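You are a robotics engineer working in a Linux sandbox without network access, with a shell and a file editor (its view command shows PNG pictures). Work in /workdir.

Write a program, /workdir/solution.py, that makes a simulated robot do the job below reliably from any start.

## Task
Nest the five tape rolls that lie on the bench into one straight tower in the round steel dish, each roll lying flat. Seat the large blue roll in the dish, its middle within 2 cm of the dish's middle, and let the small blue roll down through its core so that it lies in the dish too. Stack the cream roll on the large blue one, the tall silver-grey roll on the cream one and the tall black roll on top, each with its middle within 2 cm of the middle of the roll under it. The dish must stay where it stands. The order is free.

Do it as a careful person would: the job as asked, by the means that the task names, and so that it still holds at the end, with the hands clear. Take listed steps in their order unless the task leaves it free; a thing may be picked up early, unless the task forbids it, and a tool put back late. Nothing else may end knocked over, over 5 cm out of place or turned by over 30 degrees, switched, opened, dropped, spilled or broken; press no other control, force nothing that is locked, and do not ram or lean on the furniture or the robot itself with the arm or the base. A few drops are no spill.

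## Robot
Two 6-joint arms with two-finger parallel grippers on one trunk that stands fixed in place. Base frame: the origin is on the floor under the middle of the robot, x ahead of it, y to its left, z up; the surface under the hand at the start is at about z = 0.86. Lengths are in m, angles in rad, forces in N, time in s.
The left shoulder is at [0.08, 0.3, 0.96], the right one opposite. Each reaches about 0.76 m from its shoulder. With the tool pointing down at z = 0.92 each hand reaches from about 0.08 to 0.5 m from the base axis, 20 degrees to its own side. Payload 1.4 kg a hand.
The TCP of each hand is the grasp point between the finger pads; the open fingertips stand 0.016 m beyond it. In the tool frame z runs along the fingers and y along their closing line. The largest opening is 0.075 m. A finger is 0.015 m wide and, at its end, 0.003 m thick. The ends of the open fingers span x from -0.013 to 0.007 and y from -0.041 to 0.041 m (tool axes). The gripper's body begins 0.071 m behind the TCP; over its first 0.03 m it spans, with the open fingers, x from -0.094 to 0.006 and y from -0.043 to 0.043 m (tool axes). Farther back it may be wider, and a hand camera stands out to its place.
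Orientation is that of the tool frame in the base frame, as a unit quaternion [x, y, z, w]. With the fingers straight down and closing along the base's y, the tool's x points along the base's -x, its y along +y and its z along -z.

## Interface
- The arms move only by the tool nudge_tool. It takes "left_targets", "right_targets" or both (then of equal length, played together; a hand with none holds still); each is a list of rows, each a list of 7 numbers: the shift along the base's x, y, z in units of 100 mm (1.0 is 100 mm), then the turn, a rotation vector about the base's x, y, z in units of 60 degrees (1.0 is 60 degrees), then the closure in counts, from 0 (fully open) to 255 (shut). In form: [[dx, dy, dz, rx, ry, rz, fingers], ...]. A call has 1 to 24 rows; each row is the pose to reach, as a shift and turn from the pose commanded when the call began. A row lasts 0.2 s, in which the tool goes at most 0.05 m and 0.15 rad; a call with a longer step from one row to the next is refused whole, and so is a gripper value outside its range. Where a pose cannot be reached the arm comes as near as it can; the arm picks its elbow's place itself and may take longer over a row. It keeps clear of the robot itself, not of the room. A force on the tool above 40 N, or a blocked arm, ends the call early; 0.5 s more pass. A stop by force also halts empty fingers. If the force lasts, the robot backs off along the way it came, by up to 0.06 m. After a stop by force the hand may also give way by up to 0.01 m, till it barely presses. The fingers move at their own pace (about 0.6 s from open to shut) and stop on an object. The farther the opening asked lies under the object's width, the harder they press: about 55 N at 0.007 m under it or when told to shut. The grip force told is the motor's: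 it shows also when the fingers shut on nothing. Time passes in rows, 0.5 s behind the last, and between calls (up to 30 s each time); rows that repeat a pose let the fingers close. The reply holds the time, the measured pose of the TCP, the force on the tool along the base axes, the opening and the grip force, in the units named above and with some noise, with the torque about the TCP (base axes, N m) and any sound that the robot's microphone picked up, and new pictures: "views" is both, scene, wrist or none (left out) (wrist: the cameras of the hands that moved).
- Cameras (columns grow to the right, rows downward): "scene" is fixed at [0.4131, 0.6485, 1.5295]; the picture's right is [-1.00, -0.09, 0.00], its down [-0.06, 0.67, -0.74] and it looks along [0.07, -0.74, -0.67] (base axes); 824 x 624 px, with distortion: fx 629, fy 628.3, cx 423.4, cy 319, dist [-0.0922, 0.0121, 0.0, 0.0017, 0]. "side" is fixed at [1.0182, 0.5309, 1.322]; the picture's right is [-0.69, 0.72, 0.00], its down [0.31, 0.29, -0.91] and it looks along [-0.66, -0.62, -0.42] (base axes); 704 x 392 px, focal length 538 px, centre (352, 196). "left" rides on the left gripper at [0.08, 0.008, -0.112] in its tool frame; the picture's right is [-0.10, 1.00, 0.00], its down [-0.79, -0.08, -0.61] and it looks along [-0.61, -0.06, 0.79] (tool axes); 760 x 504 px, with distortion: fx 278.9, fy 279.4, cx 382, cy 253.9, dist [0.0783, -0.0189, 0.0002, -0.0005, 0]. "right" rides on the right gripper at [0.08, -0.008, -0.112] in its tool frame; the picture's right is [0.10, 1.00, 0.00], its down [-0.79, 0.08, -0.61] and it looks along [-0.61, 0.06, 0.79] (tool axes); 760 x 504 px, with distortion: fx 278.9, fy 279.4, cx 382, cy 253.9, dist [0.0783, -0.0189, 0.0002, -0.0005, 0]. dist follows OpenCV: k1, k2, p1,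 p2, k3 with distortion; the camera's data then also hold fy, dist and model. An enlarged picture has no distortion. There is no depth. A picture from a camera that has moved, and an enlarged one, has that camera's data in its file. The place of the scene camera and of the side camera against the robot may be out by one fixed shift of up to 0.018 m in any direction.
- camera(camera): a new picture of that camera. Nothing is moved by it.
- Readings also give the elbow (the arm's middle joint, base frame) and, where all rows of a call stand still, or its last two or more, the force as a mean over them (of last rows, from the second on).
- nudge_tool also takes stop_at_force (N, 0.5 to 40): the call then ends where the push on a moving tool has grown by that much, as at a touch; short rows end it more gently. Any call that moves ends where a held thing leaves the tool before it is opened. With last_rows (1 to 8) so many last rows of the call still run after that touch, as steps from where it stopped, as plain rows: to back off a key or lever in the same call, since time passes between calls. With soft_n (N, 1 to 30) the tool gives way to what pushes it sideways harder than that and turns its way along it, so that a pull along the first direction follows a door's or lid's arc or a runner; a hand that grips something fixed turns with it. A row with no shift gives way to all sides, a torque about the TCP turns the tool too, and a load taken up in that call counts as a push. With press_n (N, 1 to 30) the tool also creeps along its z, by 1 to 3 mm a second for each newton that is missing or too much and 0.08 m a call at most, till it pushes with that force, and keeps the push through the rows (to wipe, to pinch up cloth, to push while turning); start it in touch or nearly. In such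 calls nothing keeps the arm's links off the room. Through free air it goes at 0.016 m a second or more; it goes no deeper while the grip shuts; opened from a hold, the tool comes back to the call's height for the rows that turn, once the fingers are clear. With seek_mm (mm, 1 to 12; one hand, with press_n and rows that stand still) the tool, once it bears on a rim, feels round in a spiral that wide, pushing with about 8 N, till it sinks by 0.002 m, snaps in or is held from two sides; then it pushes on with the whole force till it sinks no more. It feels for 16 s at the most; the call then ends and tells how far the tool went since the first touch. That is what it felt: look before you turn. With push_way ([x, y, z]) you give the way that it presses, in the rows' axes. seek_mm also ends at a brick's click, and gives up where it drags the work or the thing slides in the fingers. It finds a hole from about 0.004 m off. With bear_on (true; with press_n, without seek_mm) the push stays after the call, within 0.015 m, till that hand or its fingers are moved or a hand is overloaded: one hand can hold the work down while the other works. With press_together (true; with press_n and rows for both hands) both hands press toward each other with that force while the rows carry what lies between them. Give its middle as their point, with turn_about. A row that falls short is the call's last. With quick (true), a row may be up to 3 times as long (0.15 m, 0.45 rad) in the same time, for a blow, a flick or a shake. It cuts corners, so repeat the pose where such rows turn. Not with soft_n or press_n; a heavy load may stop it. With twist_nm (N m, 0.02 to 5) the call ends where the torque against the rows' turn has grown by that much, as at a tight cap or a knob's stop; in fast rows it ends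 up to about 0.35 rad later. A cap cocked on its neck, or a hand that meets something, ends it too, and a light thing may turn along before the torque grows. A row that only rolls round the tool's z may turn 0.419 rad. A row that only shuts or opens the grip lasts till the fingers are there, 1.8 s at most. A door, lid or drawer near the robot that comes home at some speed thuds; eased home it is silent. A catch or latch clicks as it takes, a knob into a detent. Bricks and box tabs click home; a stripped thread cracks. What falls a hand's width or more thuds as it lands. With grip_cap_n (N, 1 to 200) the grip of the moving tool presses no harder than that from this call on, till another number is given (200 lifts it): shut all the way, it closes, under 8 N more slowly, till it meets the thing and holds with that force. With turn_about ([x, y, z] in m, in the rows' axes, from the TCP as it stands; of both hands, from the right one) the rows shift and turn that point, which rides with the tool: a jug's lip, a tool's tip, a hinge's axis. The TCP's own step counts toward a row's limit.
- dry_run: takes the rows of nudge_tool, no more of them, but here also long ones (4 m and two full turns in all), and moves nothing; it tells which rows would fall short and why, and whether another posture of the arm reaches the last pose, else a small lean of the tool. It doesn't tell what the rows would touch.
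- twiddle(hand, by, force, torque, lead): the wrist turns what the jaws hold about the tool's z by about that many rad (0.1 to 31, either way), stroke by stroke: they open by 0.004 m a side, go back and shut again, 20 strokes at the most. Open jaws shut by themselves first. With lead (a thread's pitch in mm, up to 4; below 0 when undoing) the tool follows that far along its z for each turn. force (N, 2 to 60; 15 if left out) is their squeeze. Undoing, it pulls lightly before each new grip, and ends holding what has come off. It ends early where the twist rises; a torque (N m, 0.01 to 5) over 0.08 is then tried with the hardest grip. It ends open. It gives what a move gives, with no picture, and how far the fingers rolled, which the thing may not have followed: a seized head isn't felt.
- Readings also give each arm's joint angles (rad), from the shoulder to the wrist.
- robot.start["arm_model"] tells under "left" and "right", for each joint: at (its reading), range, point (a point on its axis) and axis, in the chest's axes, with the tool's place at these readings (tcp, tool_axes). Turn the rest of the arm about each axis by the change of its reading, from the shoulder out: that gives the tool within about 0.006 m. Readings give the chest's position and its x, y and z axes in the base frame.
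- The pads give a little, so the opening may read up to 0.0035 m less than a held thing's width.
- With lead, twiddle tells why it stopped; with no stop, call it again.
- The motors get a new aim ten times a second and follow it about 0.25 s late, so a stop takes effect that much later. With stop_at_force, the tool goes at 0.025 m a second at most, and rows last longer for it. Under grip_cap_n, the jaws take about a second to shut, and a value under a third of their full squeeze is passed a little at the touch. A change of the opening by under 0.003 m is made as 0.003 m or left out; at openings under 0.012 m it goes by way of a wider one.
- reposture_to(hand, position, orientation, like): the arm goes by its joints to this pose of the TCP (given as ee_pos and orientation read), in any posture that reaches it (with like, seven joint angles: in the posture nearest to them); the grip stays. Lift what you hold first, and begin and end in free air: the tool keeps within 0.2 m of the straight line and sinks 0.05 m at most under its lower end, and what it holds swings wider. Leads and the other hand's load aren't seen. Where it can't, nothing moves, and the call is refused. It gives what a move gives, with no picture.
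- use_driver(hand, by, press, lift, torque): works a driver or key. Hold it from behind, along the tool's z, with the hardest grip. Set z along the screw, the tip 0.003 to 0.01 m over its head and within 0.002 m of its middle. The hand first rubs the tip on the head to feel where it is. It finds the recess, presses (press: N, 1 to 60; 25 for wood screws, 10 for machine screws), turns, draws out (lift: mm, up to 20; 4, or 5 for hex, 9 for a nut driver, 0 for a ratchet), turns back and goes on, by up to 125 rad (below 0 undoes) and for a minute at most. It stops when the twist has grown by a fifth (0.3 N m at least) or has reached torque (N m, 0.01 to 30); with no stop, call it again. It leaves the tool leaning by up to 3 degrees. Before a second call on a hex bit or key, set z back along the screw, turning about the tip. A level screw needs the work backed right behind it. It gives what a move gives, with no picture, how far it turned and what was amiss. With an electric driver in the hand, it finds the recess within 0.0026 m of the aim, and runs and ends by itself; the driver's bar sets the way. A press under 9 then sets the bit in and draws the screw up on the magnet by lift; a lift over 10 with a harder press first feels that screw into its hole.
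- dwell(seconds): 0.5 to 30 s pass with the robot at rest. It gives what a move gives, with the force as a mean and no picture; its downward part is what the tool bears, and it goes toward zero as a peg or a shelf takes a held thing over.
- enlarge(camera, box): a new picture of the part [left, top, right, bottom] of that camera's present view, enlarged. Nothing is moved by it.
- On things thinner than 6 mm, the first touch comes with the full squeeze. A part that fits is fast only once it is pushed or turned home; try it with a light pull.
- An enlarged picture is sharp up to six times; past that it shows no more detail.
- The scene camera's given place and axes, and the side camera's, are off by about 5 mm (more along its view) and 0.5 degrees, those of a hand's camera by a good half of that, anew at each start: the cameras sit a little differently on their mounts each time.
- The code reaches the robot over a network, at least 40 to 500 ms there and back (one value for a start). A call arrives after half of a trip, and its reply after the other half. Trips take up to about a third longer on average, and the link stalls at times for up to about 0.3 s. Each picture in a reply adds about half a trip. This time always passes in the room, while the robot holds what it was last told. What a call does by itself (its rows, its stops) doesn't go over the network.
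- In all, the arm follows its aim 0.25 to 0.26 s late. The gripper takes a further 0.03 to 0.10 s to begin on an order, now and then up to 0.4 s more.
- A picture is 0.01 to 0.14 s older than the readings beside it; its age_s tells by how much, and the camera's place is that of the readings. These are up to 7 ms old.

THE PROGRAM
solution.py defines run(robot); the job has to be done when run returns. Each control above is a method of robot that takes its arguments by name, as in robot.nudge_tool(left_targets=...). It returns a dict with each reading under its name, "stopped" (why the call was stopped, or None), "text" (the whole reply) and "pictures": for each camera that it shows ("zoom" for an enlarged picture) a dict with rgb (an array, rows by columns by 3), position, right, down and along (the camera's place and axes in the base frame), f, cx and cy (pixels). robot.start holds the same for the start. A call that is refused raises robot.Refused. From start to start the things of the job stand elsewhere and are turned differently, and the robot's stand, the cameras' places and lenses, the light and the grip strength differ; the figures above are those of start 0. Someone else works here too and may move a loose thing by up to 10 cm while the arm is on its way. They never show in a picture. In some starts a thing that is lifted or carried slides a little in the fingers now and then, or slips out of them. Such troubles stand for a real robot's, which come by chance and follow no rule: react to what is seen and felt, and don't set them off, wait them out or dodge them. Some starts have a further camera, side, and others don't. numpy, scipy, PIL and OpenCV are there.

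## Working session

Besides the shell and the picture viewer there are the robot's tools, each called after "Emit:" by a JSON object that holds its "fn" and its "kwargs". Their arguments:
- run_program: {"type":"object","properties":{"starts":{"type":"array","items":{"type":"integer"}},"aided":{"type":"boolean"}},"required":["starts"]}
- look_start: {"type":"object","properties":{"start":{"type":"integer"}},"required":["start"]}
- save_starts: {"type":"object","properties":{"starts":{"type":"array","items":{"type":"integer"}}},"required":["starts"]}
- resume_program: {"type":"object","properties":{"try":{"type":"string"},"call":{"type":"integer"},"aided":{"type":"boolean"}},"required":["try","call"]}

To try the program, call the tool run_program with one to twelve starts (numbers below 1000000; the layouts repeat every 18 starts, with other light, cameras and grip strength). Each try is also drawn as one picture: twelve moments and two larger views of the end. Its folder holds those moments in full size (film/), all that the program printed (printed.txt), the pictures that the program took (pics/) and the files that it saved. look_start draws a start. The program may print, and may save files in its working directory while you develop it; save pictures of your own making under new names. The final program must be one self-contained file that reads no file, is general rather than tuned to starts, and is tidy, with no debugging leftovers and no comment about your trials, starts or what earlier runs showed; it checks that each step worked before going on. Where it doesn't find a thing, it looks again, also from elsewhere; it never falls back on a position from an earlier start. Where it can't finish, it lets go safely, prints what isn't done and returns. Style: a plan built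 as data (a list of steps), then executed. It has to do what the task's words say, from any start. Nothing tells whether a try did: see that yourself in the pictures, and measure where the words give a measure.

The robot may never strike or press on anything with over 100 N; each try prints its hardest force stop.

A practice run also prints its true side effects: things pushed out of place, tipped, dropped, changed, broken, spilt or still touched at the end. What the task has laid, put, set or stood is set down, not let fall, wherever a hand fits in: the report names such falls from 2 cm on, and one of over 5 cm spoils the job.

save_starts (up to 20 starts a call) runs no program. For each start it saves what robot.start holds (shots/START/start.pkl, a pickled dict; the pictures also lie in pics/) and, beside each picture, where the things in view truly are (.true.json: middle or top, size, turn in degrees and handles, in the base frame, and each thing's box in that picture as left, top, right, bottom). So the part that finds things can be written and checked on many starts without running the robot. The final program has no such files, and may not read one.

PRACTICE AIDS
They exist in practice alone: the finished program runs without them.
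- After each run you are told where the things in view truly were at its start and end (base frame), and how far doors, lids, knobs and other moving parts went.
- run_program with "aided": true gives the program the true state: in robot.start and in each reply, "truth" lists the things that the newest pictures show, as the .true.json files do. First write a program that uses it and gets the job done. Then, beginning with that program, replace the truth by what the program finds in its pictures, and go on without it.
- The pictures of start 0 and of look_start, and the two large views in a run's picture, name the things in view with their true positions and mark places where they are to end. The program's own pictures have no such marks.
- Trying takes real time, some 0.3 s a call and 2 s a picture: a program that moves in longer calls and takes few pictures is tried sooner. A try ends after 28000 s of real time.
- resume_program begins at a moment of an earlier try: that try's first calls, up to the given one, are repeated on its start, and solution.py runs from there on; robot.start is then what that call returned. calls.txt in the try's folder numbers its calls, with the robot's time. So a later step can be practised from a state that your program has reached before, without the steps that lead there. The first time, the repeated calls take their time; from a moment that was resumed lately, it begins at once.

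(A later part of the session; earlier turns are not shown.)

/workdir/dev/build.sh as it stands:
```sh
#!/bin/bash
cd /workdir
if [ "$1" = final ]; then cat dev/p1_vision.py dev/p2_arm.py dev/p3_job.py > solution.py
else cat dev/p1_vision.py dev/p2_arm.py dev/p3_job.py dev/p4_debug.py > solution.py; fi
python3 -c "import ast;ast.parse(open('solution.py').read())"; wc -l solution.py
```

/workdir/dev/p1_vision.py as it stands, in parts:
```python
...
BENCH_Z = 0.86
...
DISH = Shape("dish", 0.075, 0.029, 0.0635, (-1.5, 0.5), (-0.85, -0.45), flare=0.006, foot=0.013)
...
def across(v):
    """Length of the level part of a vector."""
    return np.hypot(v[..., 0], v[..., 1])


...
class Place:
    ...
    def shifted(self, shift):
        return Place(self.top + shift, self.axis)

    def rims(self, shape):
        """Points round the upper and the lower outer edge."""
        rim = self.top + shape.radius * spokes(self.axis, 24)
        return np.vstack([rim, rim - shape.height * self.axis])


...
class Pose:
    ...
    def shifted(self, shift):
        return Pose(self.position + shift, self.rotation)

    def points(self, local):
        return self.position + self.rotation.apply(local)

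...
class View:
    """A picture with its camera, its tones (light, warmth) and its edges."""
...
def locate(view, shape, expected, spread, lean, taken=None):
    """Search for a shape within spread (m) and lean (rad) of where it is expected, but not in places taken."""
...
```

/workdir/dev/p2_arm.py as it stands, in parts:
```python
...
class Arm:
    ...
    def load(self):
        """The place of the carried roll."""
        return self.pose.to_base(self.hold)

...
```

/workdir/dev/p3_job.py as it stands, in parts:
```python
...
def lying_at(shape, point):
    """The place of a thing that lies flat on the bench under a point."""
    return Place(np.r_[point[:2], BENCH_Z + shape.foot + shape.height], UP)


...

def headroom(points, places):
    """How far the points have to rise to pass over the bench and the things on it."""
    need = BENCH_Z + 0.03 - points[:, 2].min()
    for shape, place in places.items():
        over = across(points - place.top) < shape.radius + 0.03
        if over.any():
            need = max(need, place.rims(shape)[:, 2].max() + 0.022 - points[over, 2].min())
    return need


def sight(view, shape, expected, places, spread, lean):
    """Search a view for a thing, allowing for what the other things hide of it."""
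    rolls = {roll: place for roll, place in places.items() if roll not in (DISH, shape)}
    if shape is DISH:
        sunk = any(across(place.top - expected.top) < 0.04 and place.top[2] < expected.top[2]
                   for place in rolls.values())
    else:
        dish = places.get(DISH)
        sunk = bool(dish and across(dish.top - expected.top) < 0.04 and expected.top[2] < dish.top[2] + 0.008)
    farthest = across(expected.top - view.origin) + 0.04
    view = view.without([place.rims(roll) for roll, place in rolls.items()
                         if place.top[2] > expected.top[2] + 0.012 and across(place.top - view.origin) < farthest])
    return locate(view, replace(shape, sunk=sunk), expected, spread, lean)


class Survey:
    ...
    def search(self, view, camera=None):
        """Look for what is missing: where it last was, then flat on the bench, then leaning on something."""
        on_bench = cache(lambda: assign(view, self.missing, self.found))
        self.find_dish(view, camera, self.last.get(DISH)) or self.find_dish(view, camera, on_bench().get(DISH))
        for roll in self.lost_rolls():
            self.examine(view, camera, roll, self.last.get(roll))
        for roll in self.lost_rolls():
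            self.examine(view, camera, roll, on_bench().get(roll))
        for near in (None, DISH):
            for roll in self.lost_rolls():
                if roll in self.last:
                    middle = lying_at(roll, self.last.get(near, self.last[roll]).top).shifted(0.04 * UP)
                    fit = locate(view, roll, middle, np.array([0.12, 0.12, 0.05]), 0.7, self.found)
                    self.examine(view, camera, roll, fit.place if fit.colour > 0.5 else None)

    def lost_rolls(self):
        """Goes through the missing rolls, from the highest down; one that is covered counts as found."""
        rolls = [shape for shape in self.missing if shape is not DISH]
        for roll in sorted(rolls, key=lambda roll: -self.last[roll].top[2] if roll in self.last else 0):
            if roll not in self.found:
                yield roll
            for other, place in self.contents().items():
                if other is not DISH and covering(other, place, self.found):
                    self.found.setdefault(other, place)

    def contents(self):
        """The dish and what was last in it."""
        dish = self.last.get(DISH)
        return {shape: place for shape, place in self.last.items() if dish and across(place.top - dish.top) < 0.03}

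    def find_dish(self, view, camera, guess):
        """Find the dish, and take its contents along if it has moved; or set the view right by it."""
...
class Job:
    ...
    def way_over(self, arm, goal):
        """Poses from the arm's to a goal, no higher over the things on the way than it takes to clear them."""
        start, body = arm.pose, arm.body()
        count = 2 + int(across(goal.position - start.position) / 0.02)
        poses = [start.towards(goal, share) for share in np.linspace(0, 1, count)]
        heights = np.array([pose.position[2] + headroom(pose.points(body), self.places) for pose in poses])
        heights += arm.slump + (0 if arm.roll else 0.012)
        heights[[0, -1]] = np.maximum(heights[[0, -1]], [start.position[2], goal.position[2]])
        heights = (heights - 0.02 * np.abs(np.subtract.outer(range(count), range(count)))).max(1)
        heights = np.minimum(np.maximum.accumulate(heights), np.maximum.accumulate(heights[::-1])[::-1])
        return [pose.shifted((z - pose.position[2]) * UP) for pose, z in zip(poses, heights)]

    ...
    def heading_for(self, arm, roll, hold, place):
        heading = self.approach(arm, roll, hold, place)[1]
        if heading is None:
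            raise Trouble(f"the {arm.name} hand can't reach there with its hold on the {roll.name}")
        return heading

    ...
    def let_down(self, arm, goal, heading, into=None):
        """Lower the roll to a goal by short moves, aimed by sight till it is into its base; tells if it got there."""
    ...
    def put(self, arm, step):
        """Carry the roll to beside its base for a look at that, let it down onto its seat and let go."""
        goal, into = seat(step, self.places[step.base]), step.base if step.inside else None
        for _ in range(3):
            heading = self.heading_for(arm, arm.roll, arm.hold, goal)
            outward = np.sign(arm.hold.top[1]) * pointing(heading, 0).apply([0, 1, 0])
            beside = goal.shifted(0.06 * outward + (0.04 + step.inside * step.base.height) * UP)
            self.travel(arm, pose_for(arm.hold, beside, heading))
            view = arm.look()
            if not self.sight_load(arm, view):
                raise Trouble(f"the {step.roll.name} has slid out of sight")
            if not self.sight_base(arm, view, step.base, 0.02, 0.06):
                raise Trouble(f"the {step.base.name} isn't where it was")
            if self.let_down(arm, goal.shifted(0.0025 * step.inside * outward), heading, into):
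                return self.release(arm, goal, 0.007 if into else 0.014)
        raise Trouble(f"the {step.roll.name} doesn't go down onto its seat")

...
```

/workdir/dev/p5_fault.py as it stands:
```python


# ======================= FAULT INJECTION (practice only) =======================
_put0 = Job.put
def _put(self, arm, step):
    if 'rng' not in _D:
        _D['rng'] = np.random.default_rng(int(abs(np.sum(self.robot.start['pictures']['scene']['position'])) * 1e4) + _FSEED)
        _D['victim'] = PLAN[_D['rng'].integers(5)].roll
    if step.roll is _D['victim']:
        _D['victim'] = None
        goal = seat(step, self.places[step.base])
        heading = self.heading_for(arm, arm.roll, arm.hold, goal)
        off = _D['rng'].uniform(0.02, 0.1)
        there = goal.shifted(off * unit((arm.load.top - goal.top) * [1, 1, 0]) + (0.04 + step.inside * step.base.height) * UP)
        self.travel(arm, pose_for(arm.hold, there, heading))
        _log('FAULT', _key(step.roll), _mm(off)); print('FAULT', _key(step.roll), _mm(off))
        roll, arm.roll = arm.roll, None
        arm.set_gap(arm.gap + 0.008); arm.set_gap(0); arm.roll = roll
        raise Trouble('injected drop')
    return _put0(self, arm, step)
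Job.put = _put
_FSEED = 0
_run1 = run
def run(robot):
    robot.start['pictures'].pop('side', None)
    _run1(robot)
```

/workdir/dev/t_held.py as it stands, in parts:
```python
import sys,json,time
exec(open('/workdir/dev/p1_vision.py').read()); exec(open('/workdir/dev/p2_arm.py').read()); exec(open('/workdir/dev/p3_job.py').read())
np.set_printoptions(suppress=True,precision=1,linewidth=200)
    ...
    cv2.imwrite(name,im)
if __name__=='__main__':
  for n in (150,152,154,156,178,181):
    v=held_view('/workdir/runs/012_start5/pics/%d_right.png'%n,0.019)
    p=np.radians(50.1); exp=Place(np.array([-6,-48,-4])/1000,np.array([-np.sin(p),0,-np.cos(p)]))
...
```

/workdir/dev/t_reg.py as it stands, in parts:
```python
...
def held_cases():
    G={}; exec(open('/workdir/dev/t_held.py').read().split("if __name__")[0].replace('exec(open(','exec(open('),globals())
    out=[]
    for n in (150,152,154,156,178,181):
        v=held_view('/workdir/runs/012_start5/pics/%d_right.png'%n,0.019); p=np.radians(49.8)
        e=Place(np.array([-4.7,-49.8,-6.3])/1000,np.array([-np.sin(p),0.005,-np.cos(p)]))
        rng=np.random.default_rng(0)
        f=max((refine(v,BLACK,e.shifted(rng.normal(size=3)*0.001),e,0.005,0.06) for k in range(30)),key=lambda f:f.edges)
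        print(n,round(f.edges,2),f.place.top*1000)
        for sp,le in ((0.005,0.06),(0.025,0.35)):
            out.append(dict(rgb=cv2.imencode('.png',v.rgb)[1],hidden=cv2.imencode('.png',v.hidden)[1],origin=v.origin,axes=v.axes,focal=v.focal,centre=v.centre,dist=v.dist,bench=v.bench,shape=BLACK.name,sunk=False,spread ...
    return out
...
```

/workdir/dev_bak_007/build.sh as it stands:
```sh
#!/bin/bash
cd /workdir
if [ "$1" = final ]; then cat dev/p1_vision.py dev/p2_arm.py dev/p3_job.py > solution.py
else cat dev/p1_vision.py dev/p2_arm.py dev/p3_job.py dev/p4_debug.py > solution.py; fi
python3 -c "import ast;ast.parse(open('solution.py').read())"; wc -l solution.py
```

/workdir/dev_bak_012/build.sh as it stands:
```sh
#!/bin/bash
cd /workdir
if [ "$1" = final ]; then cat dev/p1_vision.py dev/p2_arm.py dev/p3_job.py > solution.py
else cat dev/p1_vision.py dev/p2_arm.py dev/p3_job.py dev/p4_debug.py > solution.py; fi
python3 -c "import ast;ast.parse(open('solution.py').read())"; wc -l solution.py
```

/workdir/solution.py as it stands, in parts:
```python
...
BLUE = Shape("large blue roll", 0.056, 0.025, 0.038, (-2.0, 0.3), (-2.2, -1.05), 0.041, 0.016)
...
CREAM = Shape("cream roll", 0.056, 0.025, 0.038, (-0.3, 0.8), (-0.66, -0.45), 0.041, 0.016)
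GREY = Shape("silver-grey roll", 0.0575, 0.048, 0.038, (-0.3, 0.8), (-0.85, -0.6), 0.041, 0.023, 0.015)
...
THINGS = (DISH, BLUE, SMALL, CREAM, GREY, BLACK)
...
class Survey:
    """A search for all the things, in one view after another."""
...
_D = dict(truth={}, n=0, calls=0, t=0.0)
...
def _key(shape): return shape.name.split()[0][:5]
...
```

```bash
cd /workdir && python3 - <<'EOF'
s=open('dev/p3_job.py').read()
old=s[s.index("def headroom("):s.index("def sight(view")]
new='''def headroom(points, places):
    """How far the points have to rise to be over the bench and the things near them."""
    need = BENCH_Z - points[:, 2].min()
    for shape, place in places.items():
        over = across(points - place.top) < shape.radius + 0.04
        if over.any():
            need = max(need, place.rims(shape)[:, 2].max() - points[over, 2].min())
    return need


'''
s=s.replace(old,new)
s=s.replace("        heights += arm.slump + (0 if arm.roll else 0.012)\n","        heights += arm.slump + (0.042 if arm.roll else 0.034)     # a load may slide down in the fingers\n")
old='''        self.find_dish(view, camera, self.last.get(DISH)) or self.find_dish(view, camera, on_bench().get(DISH))
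'''
new='''        any(self.find_dish(view, camera, guess) for guess in self.dish_guesses(view, on_bench))
'''
assert old in s; s=s.replace(old,new)
s=s.replace('''    def lost_rolls(self):''','''    def dish_guesses(self, view, on_bench):
        """Goes through the places where the dish may be, the likeliest first."""
        yield self.last.get(DISH)
        if len(self.contents()) > 1:
            yield locate(view, replace(DISH, sunk=True), self.last[DISH], np.array([0.12, 0.12, 0.01]), 0.005).place
        yield on_bench().get(DISH)

    def lost_rolls(self):''')
old='''            if self.let_down(arm, goal.shifted(0.0025 * step.inside * outward), heading, into):
'''
new='''            heading = self.heading_for(arm, arm.roll, arm.hold, goal)
            if self.let_down(arm, goal.shifted(0.0025 * step.inside * outward), heading, into):
'''
assert old in s; s=s.replace(old,new)
open('dev/p3_job.py','w').write(s)
EOF
ls runs/019_start32/pics | grep scene.png | tail -4; ls runs/019_start3[36]/pics | grep scene.png | tr '\n' ' '; grep -h "FAULT\|TROUBLE\|ROUTE\|pitch" runs/019_start{29,30,33,35,36}/log.txt | grep -A6 FAULT | cut -c1-100 | grep -v ROUTE
```

```text
214_scene.png
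239_scene.png
262_scene.png
284_scene.png
000_scene.png 007_scene.png 037_scene.png 052_scene.png 089_scene.png 130_scene.png 166_scene.png 196_scene.png 225_scene.png 000_scene.png 006_scene.png 025_scene.png 066_scene.png 105_scene.png 140_scene.png 169_scene.png 189_scene.png 221_scene.png 55 FAULT small [68]
57 TROUBLE injected drop
67    -> right pitch 35 hold [-2 23 7] effort [22] to [516 -52 892]
97    -> left pitch 40 hold [-3 -46 2] effort [11] to [517 -55 923]
--
53 FAULT small [61]
55 TROUBLE injected drop
65    -> left pitch 30 hold [-2 -23 7] effort [16] to [406 84 892]
96    -> left pitch 30 hold [-3 46 3] effort [8] to [406 87 923]
--
23 FAULT large [91]
25 TROUBLE injected drop
34    -> right pitch 30 hold [-3 46 3] effort [14] to [466 19 898]
37 TROUBLE the large blue roll isn't where it was
46    -> right pitch 30 hold [-3 -46 3] effort [12] to [466 19 898]
--
54 FAULT small [51]
56 TROUBLE injected drop
66    -> left pitch 30 hold [-2 -23 7] effort [16] to [478 14 892]
73 TROUBLE the small blue roll isn't where it was
82    -> right pitch 30 hold [-2 -23 7] effort [16] to [478 14 892]
--
153 FAULT black [63]
155 TROUBLE injected drop
162    -> left pitch 50 hold [-4 -46 -3] effort [6] to [532 60 1019]
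```

```bash
cd /workdir && cat > /tmp/t.py <<'EOF'
exec(open('/workdir/dev/t_held.py').read().split("if __name__")[0])
for path,true in (('019_start32/pics/214_scene',(584,-64)),('019_start33/pics/130_scene',(471,6)),('019_start33/pics/166_scene',(471,6)),('019_start33/pics/225_scene',(471,6)),('019_start36/pics/189_scene',(529,66)),('019_start36/pics/105_scene',(529,66))):
    path='/workdir/runs/'+path
    pic=json.load(open(path+'.json')); pic['rgb']=cv2.imread(path+'.png')[:,:,::-1]; v=View(pic)
    for off in ((0,100),(-70,-70),(90,0)):
        t=time.time(); e=lying_at(DISH,(np.array(true)+off)/1000)
        f=locate(v,replace(DISH,sunk=True),e,np.array([0.12,0.12,0.01]),0.005)
        print(f.place.top[:2]*1000-true,'e%.2f %.1fs'%(f.edges,time.time()-t),end=' | ')
    print()
EOF
python3 /tmp/t.py
```

```text
[-4.4  3.7] e0.89 0.9s | [-4.4  3.5] e0.89 0.9s | [-4.3  3.3] e0.89 0.9s | 
[1.8 5.3] e0.72 0.9s | [-3.5  9.7] e0.82 0.9s | [-3.3  9.4] e0.82 0.9s | 
[-8.9 20.2] e0.85 0.9s | [-7.9 18.1] e0.85 0.9s | [-7.9 18.1] e0.85 0.9s | 
[-6.4 16.2] e0.58 0.9s | [-6.  15.2] e0.58 0.7s | [-6.3 16. ] e0.58 0.6s | 
[ 3.1 -2.6] e0.61 0.8s | [ 3.  -2.7] e0.61 0.6s | [ 3.2 -2.5] e0.61 0.7s | 
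[ 2.5 -3. ] e0.91 0.7s | [ 2.5 -3.1] e0.91 0.7s | [ 2.6 -3. ] e0.91 0.7s | 
```

```bash
cd /workdir && python3 - <<'EOF'
s=open('dev/p5_fault.py').read()
s=s.replace("PLAN[_D['rng'].integers(5)].roll","(BLUE, CREAM, CREAM, GREY)[_D['rng'].integers(4)]").replace("uniform(0.02, 0.1)","uniform(0.02, 0.075)")
s=s.replace("_FSEED = 0","""_FSEED = 0
_ex = Survey.examine
def _ex2(self, view, camera, roll, guess):
    if 'blind' not in _D: _D['blind'] = THINGS[1 + int(abs(self.robot.start['pictures']['scene']['f']) * 10) % 5]; print('BLIND', _key(_D['blind']))
    if camera and roll is _D['blind'] and not self.last: return
    return _ex(self, view, camera, roll, guess)
Survey.examine = _ex2""")
open('dev/p5_fault.py','w').write(s)
EOF
dev/build.sh; cat dev/p5_fault.py >> solution.py
```

```text
1239 solution.py
```

Emit:
{"fn": "run_program", "kwargs": {"starts": [32,37,38,39,40,41], "aided": true}}

```text
start 32: the program ran to its end; ended at 587 s after 237 calls; force stops 0; side effects: none; picture: runs/020_start32/film.png
truly, at the start (base frame, m): masking tape middle [0.523, -0.142, 0.872], turned -132.0 degrees; screw dish middle [0.564, 0.087, 0.881], turned 41.0 degrees; insulating tape middle [0.693, -0.155, 0.869], turned -63.0 degrees; masking tape middle [0.508, 0.271, 0.872], turned 7.0 degrees; duct tape middle [0.66, 0.33, 0.884], turned -90.0 degrees; duct tape middle [0.713, -0.306, 0.884], turned -147.0 degrees; sponge middle [0.76, 0.38, 0.876]; drive pulley middle [0.75, 0.185, 0.867], turned -90.0 degrees; felt oil applicator middle [0.53, -0.66, 0.886], turned -90.0 degrees; wire basket middle [0.585, 0.64, 0.897], turned -90.0 degrees; brass gear middle [0.78, 0.24, 0.866], turned -90.0 degrees; drip tray middle [0.585, 0.64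, 0.868], turned -90.0 degrees; stripped tape transport middle [0.765, 0.1, 0.868], turned -87.0 degrees; 3 x 10 mm flange screw middle [0.785, -0.123, 0.863], turned 41.0 degrees; 3 x 8 mm tapping screw middle [0.767, -0.084, 0.862], turned 15.0 degrees; push rivet middle [0.774, -0.094, 0.863], turned -37.0 degrees
truly, at the end (base frame, m): masking tape middle [0.564, 0.087, 0.886], turned -129.0 degrees; screw dish middle [0.564, 0.087, 0.881], turned 41.0 degrees; insulating tape middle [0.569, 0.083, 0.883], turned -56.0 degrees; masking tape middle [0.565, 0.086, 0.911], turned -28.0 degrees; duct tape middle [0.566, 0.087, 0.948], turned -134.0 degrees; duct tape middle [0.569, 0.085, 0.996], turned -136.0 degrees
truly, parts that move: input selector turns from -55 (shut) to 55 (open) degrees: -55 at the start, -55 to -55 on the way, -55 at the end; joint yoke turns from -40 (shut) to 40 (open) degrees: 2.2 at the start, 2.2 to 2.2 on the way, 2.2 at the end; bath lid turns from 0 (shut) to 100 (open) degrees: -0 at the start, -0 to -0 on the way, -0 at the end; bath timer turns from -45 (shut) to 45 (open) degrees: 0 at the start, 0 to 0 on the way, 0 at the end; bath start key slides from 0 (shut) to 2 (open) mm: -0 at the start, -0 to -0 on the way, -0 at the end; outer nylon roller turns from 0 (shut) to 360 (open) degrees: 0 at the start, 0 to 0 on the way, 0 at the end
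BLIND black
Setback: the left arm was stopped: stopped in row 6 (left hand): the held thing left the tool; the commanded pose is now the measured one.
Setback: the right hand can't reach there with its hold on the black roll.
The tower stands in the dish.

start 37: the program ran to its end; ended at 3242 s after 936 calls; force stops 0; side effects: none; picture: runs/020_start37/film.png
truly, at the start (base frame, m): masking tape middle [0.477, -0.072, 0.872], turned -84.0 degrees; screw dish middle [0.518, 0.163, 0.881], turned -17.0 degrees; insulating tape middle [0.618, -0.034, 0.869], turned -98.0 degrees; masking tape middle [0.475, 0.326, 0.872], turned -4.0 degrees; duct tape middle [0.61, 0.38, 0.884], turned -90.0 degrees; duct tape middle [0.517, -0.343, 0.884], turned 82.0 degrees; drive pulley middle [0.7, 0.235, 0.867], turned -90.0 degrees; felt oil applicator middle [0.48, -0.61, 0.886], turned -90.0 degrees; brass gear middle [0.73, 0.29, 0.866], turned -90.0 degrees; sponge middle [0.71, 0.43, 0.876]; stripped tape transport middle [0.715, 0.15, 0.868], turned -87.0 degrees; input selector middle [0.725, -0.47, 0.891], turned to -55.0 degrees (shut -55.0, open 55.0); nylon pinion middle [0.76, 0.225, 0.866], turned -90.0 degrees; flat screwdriver middle [0.675, -0.58, 0.875], turned -87.0 degrees; 3 x 6 mm tapping screw middle [0.708, 0.064, 0.862], turned -98.0 degrees; 3 x 8 mm tapping screw middle [0.702, 0.052, 0.862], turned 169.0 degrees
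truly, at the end (base frame, m): masking tape middle [0.516, 0.16, 0.886], turned -32.0 degrees; screw dish middle [0.518, 0.163, 0.881], turned -17.0 degrees; insulating tape middle [0.522, 0.165, 0.883], turned -88.0 degrees; masking tape middle [0.511, 0.215, 0.914], turned -33.0 degrees; duct tape middle [0.61, 0.38, 0.884], turned -90.0 degrees; duct tape middle [0.517, -0.343, 0.884], turned 82.0 degrees; felt oil applicator middle [0.48, -0.61, 0.886], turned -90.0 degrees
truly, parts that move: input selector turns from -55 (shut) to 55 (open) degrees: -55 at the start, -55 to -55 on the way, -55 at the end; volume knob turns from -135 (shut) to 135 (open) degrees: -135 at the start, -135 to -135 on the way, -135 at the end; bath start key slides from 0 (shut) to 2 (open) mm: -0 at the start, -0 to -0 on the way, -0 at the end
BLIND large
Setback: the large blue roll isn't where it was.
FAULT cream [50]
Setback: injected drop.
Setback: the large blue roll isn't where it was.
Setback: the large blue roll isn't where it was.
Setback: the large blue roll isn't where it was.
Setback: the large blue roll isn't where it was.
Setback: the large blue roll isn't where it was.
Setback: the large blue roll isn't where it was.
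Setback: the large blue roll isn't where it was.
Setback: the large blue roll isn't where it was.
Setback: the large blue roll isn't where it was.
Setback: no hand can take the large blue roll anywhere.
Setback: no hand can take the large blue roll anywhere.
Setback: no hand can take the large blue roll anywhere.
Setback: no hand can take the large blue roll anywhere.
Setback: no hand can take the large blue roll anywhere.
Setback: no hand can take the large blue roll anywhere.
Setback: no hand can take the large blue roll anywhere.
Setback: no hand can take the large blue roll anywhere.
Setback: no hand can take the large blue roll anywhere.
Setback: no hand can take the large blue roll anywhere.
Setback: no hand can take the large blue roll anywhere.
Setback: no hand can take the large blue roll anywhere.
Setback: no hand can take the large blue roll anywhere.
Setback: no hand can take the large blue roll anywhere.
Setback: no hand can take the large blue roll anywhere.
Setback: no hand can take the large blue roll anywhere.
Setback: no hand can take the large blue roll anywhere.
Setback: no hand can take the large blue roll anywhere.
Setback: no hand can take the large blue roll anywhere.
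Setback: no hand can take the large blue roll anywhere.
Setback: no hand can take the large blue roll anywhere.
Setback: no hand can take the large blue roll anywhere.
Setback: no hand can take the large blue roll anywhere.
Setback: no hand can take the large blue roll anywhere.
Setback: no hand can take the large blue roll anywhere.
Setback: no hand can take the large blue roll anywhere.
Setback: no hand can take the large blue roll anywhere.
Not done: the large blue roll isn't seated in the dish.
Not done: the small blue roll isn't seated in the large blue roll.
Not done: the cream roll isn't seated on the large blue roll.
Not done: the silver-grey roll isn't seated on the cream roll.
Not done: the black roll isn't seated on the silver-grey roll.

start 38: the program ran to its end; ended at 421 s after 181 calls; force stops 0; side effects: none; picture: runs/020_start38/film.png
truly, at the start (base frame, m): masking tape middle [0.484, -0.099, 0.872], turned -93.0 degrees; screw dish middle [0.54, 0.05, 0.881], turned -90.0 degrees; insulating tape middle [0.662, -0.19, 0.869], turned 24.0 degrees; masking tape middle [0.468, 0.245, 0.872], turned -10.0 degrees; duct tape middle [0.61, 0.33, 0.884], turned -90.0 degrees; duct tape middle [0.672, -0.35, 0.884], turned 20.0 degrees; felt oil applicator middle [0.48, -0.66, 0.886], turned -90.0 degrees; 3 x 10 mm flange screw middle [0.735, -0.123, 0.863], turned 41.0 degrees; push rivet middle [0.724, -0.094, 0.863], turned -37.0 degrees; 3 x 8 mm flange screw middle [0.724, -0.082, 0.863], turned 158.0 degrees; 3 x 8 mm tapping screw middle [0.702, -0.055, 0.862], turned -12.0 degrees; input selector middle [0.725, -0.52, 0.891], turned to -55.0 degrees (shut -55.0, open 55.0); thin panel nut middle [0.739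, -0.098, 0.861], turned -72.0 degrees; 3 x 4 mm tapping screw middle [0.722, -0.071, 0.863], turned -90.0 degrees; 3 x 6 mm flange screw middle [0.705, -0.038, 0.862], turned 58.0 degrees; 3 x 6 mm countersunk screw middle [0.698, -0.023, 0.862], turned 124.0 degrees
truly, at the end (base frame, m): masking tape middle [0.541, 0.046, 0.886], turned -69.0 degrees; screw dish middle [0.537, 0.049, 0.881], turned -93.0 degrees; insulating tape middle [0.54, 0.051, 0.883], turned 62.0 degrees; masking tape middle [0.543, 0.043, 0.911], turned -22.0 degrees; duct tape middle [0.545, 0.043, 0.948], turned -98.0 degrees; duct tape middle [0.549, 0.042, 0.996], turned 80.0 degrees; felt oil applicator middle [0.48, -0.66, 0.886], turned -90.0 degrees
truly, parts that move: input selector turns from -55 (shut) to 55 (open) degrees: -55 at the start, -55 to -55 on the way, -55 at the end; bath start key slides from 0 (shut) to 2 (open) mm: -0 at the start, -0 to -0 on the way, -0 at the end; bath lid turns from 0 (shut) to 100 (open) degrees: -0 at the start, -0 to -0 on the way, -0 at the end; dryer door turns from 0 (shut) to 110 (open) degrees: 0 at the start, 0 to 0 on the way, 0 at the end; bath timer turns from -45 (shut) to 45 (open) degrees: 0 at the start, 0 to 0 on the way, 0 at the end; test key slides from 0 (shut) to 2 (open) mm: -0 at the start, -0 to -0 on the way, -0 at the end; outer nylon roller turns from 0 (shut) to 360 (open) degrees: 0 at the start, 0 to 0 on the way, 0 at the end
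BLIND small
FAULT large [24]
Setback: injected drop.
The tower stands in the dish.

start 39: the program ran to its end; ended at 435 s after 191 calls; force stops 0; side effects: none; picture: runs/020_start39/film.png
truly, at the start (base frame, m): masking tape middle [0.511, -0.157, 0.872], turned 46.0 degrees; screw dish middle [0.542, 0.09, 0.881], turned -135.0 degrees; insulating tape middle [0.666, -0.198, 0.869], turned -105.0 degrees; masking tape middle [0.502, 0.315, 0.872], turned -18.0 degrees; duct tape middle [0.66, 0.33, 0.884], turned -90.0 degrees; duct tape middle [0.592, -0.315, 0.884], turned 8.0 degrees; sponge middle [0.76, 0.38, 0.876]; drive pulley middle [0.75, 0.185, 0.867], turned -90.0 degrees; felt oil applicator middle [0.53, -0.66, 0.886], turned -90.0 degrees; wire basket middle [0.585, 0.64, 0.897], turned -90.0 degrees; drip tray middle [0.585, 0.64, 0.868], turned -90.0 degrees; brass gear middle [0.78, 0.24, 0.866], turned -90.0 degrees; stripped tape transport middle [0.765, 0.1, 0.868], turned -87.0 degrees; 3 x 10 mm flange screw middle [0.785, -0.123, 0.863], turned 41.0 degrees; 3 x 8 mm tapping screw middle [0.767, -0.084, 0.862], turned 15.0 degrees; push rivet middle [0.774, -0.094, 0.863], turned -37.0 degrees
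truly, at the end (base frame, m): masking tape middle [0.545, 0.091, 0.886], turned 86.0 degrees; screw dish middle [0.542, 0.09, 0.881], turned -135.0 degrees; insulating tape middle [0.552, 0.089, 0.883], turned -82.0 degrees; masking tape middle [0.544, 0.081, 0.911], turned -42.0 degrees; duct tape middle [0.544, 0.079, 0.948], turned -166.0 degrees; duct tape middle [0.546, 0.08, 0.996], turned 60.0 degrees
truly, parts that move: input selector turns from -55 (shut) to 55 (open) degrees: -55 at the start, -55 to -55 on the way, -55 at the end; joint cross turns from -40 (shut) to 40 (open) degrees: -30.9 at the start, -30.9 to -30.9 on the way, -30.9 at the end; joint yoke turns from -40 (shut) to 40 (open) degrees: 2.2 at the start, 2.2 to 2.2 on the way, 2.2 at the end; bath start key slides from 0 (shut) to 2 (open) mm: -0 at the start, -0 to -0 on the way, -0 at the end; bath lid turns from 0 (shut) to 100 (open) degrees: -0 at the start, -0 to -0 on the way, -0 at the end; bath timer turns from -45 (shut) to 45 (open) degrees: 0 at the start, 0 to 0 on the way, 0 at the end
BLIND black
FAULT silve [53]
Setback: injected drop.
The tower stands in the dish.

start 40: the program ran to its end; ended at 462 s after 178 calls; force stops 0; side effects: chest insulating tape on the floor; picture: runs/020_start40/film.png
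truly, at the start (base frame, m): masking tape middle [0.36, -0.114, 0.872], turned 160.0 degrees; screw dish middle [0.44, 0.05, 0.881], turned -90.0 degrees; insulating tape middle [0.553, -0.097, 0.869], turned -160.0 degrees; masking tape middle [0.415, 0.254, 0.872], turned -17.0 degrees; duct tape middle [0.457, 0.416, 0.884], turned 171.0 degrees; duct tape middle [0.568, -0.252, 0.884], turned -127.0 degrees; sponge middle [0.61, 0.38, 0.876]; drive pulley middle [0.6, 0.185, 0.867], turned -90.0 degrees; brass gear middle [0.63, 0.24, 0.866], turned -90.0 degrees; nylon pinion middle [0.66, 0.175, 0.866], turned -90.0 degrees; 3 x 10 mm flange screw middle [0.635, -0.123, 0.863], turned 41.0 degrees; stripped tape transport middle [0.615, 0.1, 0.868], turned -87.0 degrees; 3 x 8 mm tapping screw middle [0.644, -0.13, 0.862], turned -37.0 degrees; push rivet middle [0.624, -0.094, 0.863], turned -37.0 degrees; 2.5 x 4 mm tapping screw middle [0.631, -0.099, 0.863], turned -90.0 degrees; 3 x 8 mm tapping screw middle [0.617, -0.084, 0.862], turned 15.0 degrees
truly, at the end (base frame, m): masking tape middle [0.441, 0.045, 0.886], turned -172.0 degrees; screw dish middle [0.44, 0.05, 0.881], turned -90.0 degrees; insulating tape middle [0.754, -0.284, 0.009], turned -24.0 degrees; masking tape middle [0.415, 0.254, 0.872], turned -17.0 degrees; duct tape middle [0.457, 0.416, 0.884], turned 171.0 degrees; duct tape middle [0.568, -0.252, 0.884], turned -127.0 degrees; drive pulley middle [0.6, 0.185, 0.867], turned -90.0 degrees; sponge middle [0.61, 0.38, 0.876]; brass gear middle [0.63, 0.24, 0.866], turned -90.0 degrees; felt oil applicator middle [0.38, -0.66, 0.886], turned -90.0 degrees; wire basket middle [0.435, 0.64, 0.897], turned -90.0 degrees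; drip tray middle [0.435, 0.64, 0.868], turned -90.0 degrees; stripped tape transport middle [0.615, 0.1, 0.868], turned -87.0 degrees; nylon pinion middle [0.66, 0.175, 0.866], turned -90.0 degrees; 3 x 10 mm flange screw middle [0.635, -0.123, 0.863], turned 41.0 degrees; push rivet middle [0.624, -0.094, 0.863], turned -37.0 degrees
truly, parts that move: input selector turns from -55 (shut) to 55 (open) degrees: -55 at the start, -55 to -55 on the way, -55 at the end; bath start key slides from 0 (shut) to 2 (open) mm: -0 at the start, -0 to -0 on the way, -0 at the end; bath lid turns from 0 (shut) to 100 (open) degrees: -0 at the start, -0 to -0 on the way, -0 at the end; volume knob turns from -135 (shut) to 135 (open) degrees: -135 at the start, -135 to -135 on the way, -135 at the end
BLIND black
FAULT large [46]
Setback: injected drop.
Setback: the small blue roll is nowhere to be seen.
Setback: the small blue roll is nowhere to be seen.
Setback: the small blue roll is nowhere to be seen.
Not done: the small blue roll isn't seated in the large blue roll.
Not done: the cream roll isn't seated on the large blue roll.
Not done: the silver-grey roll isn't seated on the cream roll.
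Not done: the black roll isn't seated on the silver-grey roll.

start 41: the program ran to its end; ended at 712 s after 237 calls; force stops 0; side effects: chest duct tape tipped; chest duct tape was dropped, not set down; picture: runs/020_start41/film.png
truly, at the start (base frame, m): masking tape middle [0.456, -0.261, 0.872], turned -126.0 degrees; screw dish middle [0.539, 0.015, 0.881], turned -5.0 degrees; insulating tape middle [0.642, -0.148, 0.869], turned -50.0 degrees; masking tape middle [0.513, 0.173, 0.872], turned 1.0 degrees; duct tape middle [0.531, 0.319, 0.884], turned -12.0 degrees; duct tape middle [0.52, -0.422, 0.884], turned -177.0 degrees; sponge middle [0.71, 0.33, 0.876]; wire basket middle [0.535, 0.59, 0.897], turned -90.0 degrees; drip tray middle [0.535, 0.59, 0.868], turned -90.0 degrees; drive pulley middle [0.7, 0.135, 0.867], turned -90.0 degrees; brass gear middle [0.73, 0.19, 0.866], turned -90.0 degrees; bath start key middle [0.698, 0.515, 0.901], slid to -0.0 (shut 0.0, open 0.002); nylon pinion middle [0.76, 0.125, 0.866], turned -90.0 degrees; stripped tape transport middle [0.715, 0.05, 0.868], turned -87.0 degrees; bath timer middle [0.692, 0.61, 0.895], turned to 0.0 degrees (shut -45.0, open 45.0); felt oil applicator middle [0.48, -0.71, 0.886], turned -90.0 degrees
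truly, at the end (base frame, m): masking tape middle [0.543, 0.012, 0.886], turned -66.0 degrees; screw dish middle [0.539, 0.015, 0.881], turned -5.0 degrees; insulating tape middle [0.543, 0.017, 0.883], turned -36.0 degrees; masking tape middle [0.54, 0.005, 0.911], turned -48.0 degrees; duct tape middle [0.562, 0.092, 0.92], turned -24.0 degrees; duct tape middle [0.52, -0.422, 0.884], turned -177.0 degrees; wire basket middle [0.535, 0.59, 0.897], turned -90.0 degrees; drip tray middle [0.535, 0.59, 0.868], turned -90.0 degrees
truly, parts that move: bath start key slides from 0 (shut) to 2 (open) mm: -0 at the start, -0 to -0 on the way, -0 at the end; bath timer turns from -45 (shut) to 45 (open) degrees: 0 at the start, 0 to 0 on the way, 0 at the end; bath lid turns from 0 (shut) to 100 (open) degrees: -0 at the start, -0 to -0 on the way, -0 at the end
BLIND cream
FAULT silve [72]
Setback: injected drop.
Setback: the silver-grey roll isn't where it was.
Setback: the large blue roll is nowhere to be seen.
Setback: the large blue roll is nowhere to be seen.
Setback: the large blue roll is nowhere to be seen.
Not done: the large blue roll isn't seated in the dish.
Not done: the small blue roll isn't seated in the large blue roll.
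Not done: the cream roll isn't seated on the large blue roll.
Not done: the silver-grey roll isn't seated on the cream roll.
Not done: the black roll isn't seated on the silver-grey roll.
```

```bash
cd /workdir && awk '$1<=110' runs/020_start40/log.txt | grep "^[0-9]* [A-Z]\|small\|->" | sed 's/ ax \[[^]]*\]//' | cut -c1-210 | head -50
```

```text
0 CLEAR_HANDS
4 SURVEY
8   fit#3 small e0.94 c1.0 m7.6 OK d [1 1 2] err [-6 5 -2] T[553 -97 878] t0
15    -> {'dish': '[435 58 902]', 'large': '[354 -106 885]', 'small': '[548 -90 879]', 'cream': '[411 261 885]', 'silve': '[453 424 908]', 'black': '[640 -336 913]'}
15 ROUTE large 
15    -> left pitch 30 hold [-3 46 3] effort [14] to [435 58 898]
15 PICK left large 
15 TAKE_BEARINGS left
17    -> bias [8 -16 1] twist [-3.   2.5  1.4]
29 FAULT large [46]
31 TROUBLE injected drop
31 CLEAR_HANDS
33 SURVEY
40   fit#20 small e0.94 c1.0 m7.6 OK d [-1 -2 -2] err [-6 5 -2] T[553 -97 878] t0
42    -> {'dish': '[435 58 902]', 'silve': '[453 424 908]', 'cream': '[411 261 885]', 'small': '[548 -90 879]', 'black': '[563 -244 908]', 'large': '[412 8 926]'}
42 ROUTE large 
42    -> left pitch 30 hold [-3 -46 3] effort [11] to [435 58 898]
42 PICK left large 
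49 PUT left large
52 LET_DOWN left  -0.5728 dish
59 RELEASE left  0.007
61 TRUE drop1>1 t0>0 n1 slid0
63 CLEAR_HANDS
65 SURVEY
72   fit#44 small e0.94 c1.0 m7.7 OK d [-1 -2 -2] err [-6 6 -2] T[553 -97 878] t0
72    -> {'dish': '[435 58 902]', 'black': '[563 -244 908]', 'silve': '[453 424 908]', 'large': '[433 55 898]', 'cream': '[411 261 885]', 'small': '[548 -90 879]'}
72 ROUTE small 
72    -> right pitch 30 hold [-2 23 7] effort [21] to [433 55 892]
72 PICK right small 
72 TAKE_BEARINGS right
74    -> bias [3 8 4] twist [-2.   0.7  1. ]
77   fit#46 small e0.90 c1.0 m7.3 OK d [7 -12 -2] err [2 -4 -1] T[553 -97 878] t0
78   fit#47 small e0.91 c1.0 m6.8 OK d [-1 -2 -0] err [1 -6 0] T[553 -97 878] t0
79   fit#48 small e0.83 c1.0 m4.2 OK d [-0 0 -0] err [1 -5 0] T[553 -97 878] t0
80   fit#49 small e0.81 c1.0 m3.9 OK d [-1 1 0] err [0 -5 1] T[553 -97 878] t0
82   fit#50 small e0.88 c0.9 m3.6 OK d [3 -0 0] err [-0 -5 1] T[552 -99 902] t1 hold [-5 23 7] [30.  -0.4]
82 PUT right small
85   fit#51 small e0.86 c0.9 m3.5 OK d [0 0 -0] err [-2 -1 3] T[395 98 962] t1 hold [-5 24 7] [29.  -0.8]
85 LET_DOWN right  0.7601 large
86   fit#53 small e0.87 c0.7 m3.3 OK d [-0 -1 0] err [-6 0 -3] T[436 58 962] t1 hold [-5 23 7] [29.1 -0.4]
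87   fit#55 small e0.87 c0.8 m3.4 OK d [-1 0 -0] err [-6 6 -1] T[438 50 938] t1 hold [-4 24 7] [29.5 -0.7]
88   fit#57 small e0.85 c0.8 m3.3 OK d [0 1 0] err [-6 8 -2] T[437 49 922] t0 hold [-5 24 7] [29.2 -0.7]
91 RELEASE right  0.007
93 TRUE drop4>1 t1>2 n1 slid0
95 CLEAR_HANDS
97 SURVEY
103   fit#62 small* e0.00 c0.0 m-0.0 NO d [0 0 0] err [170 331 -76] T[263 -273 968] t16
104   fit#64 small e0.71 c1.0 m1.5 OK d [3 -10 -11] err [173 320 -61] T[263 -273 968] t16
105   fit#65 small* e0.89 c1.0 m1.1 OK d [0 -0 1] err [173 320 -60] T[263 -273 968] t16
105   fit#66 small e0.72 c1.0 m1.6 OK d [12 2 3] err [184 332 -46] T[263 -273 968] t16
```

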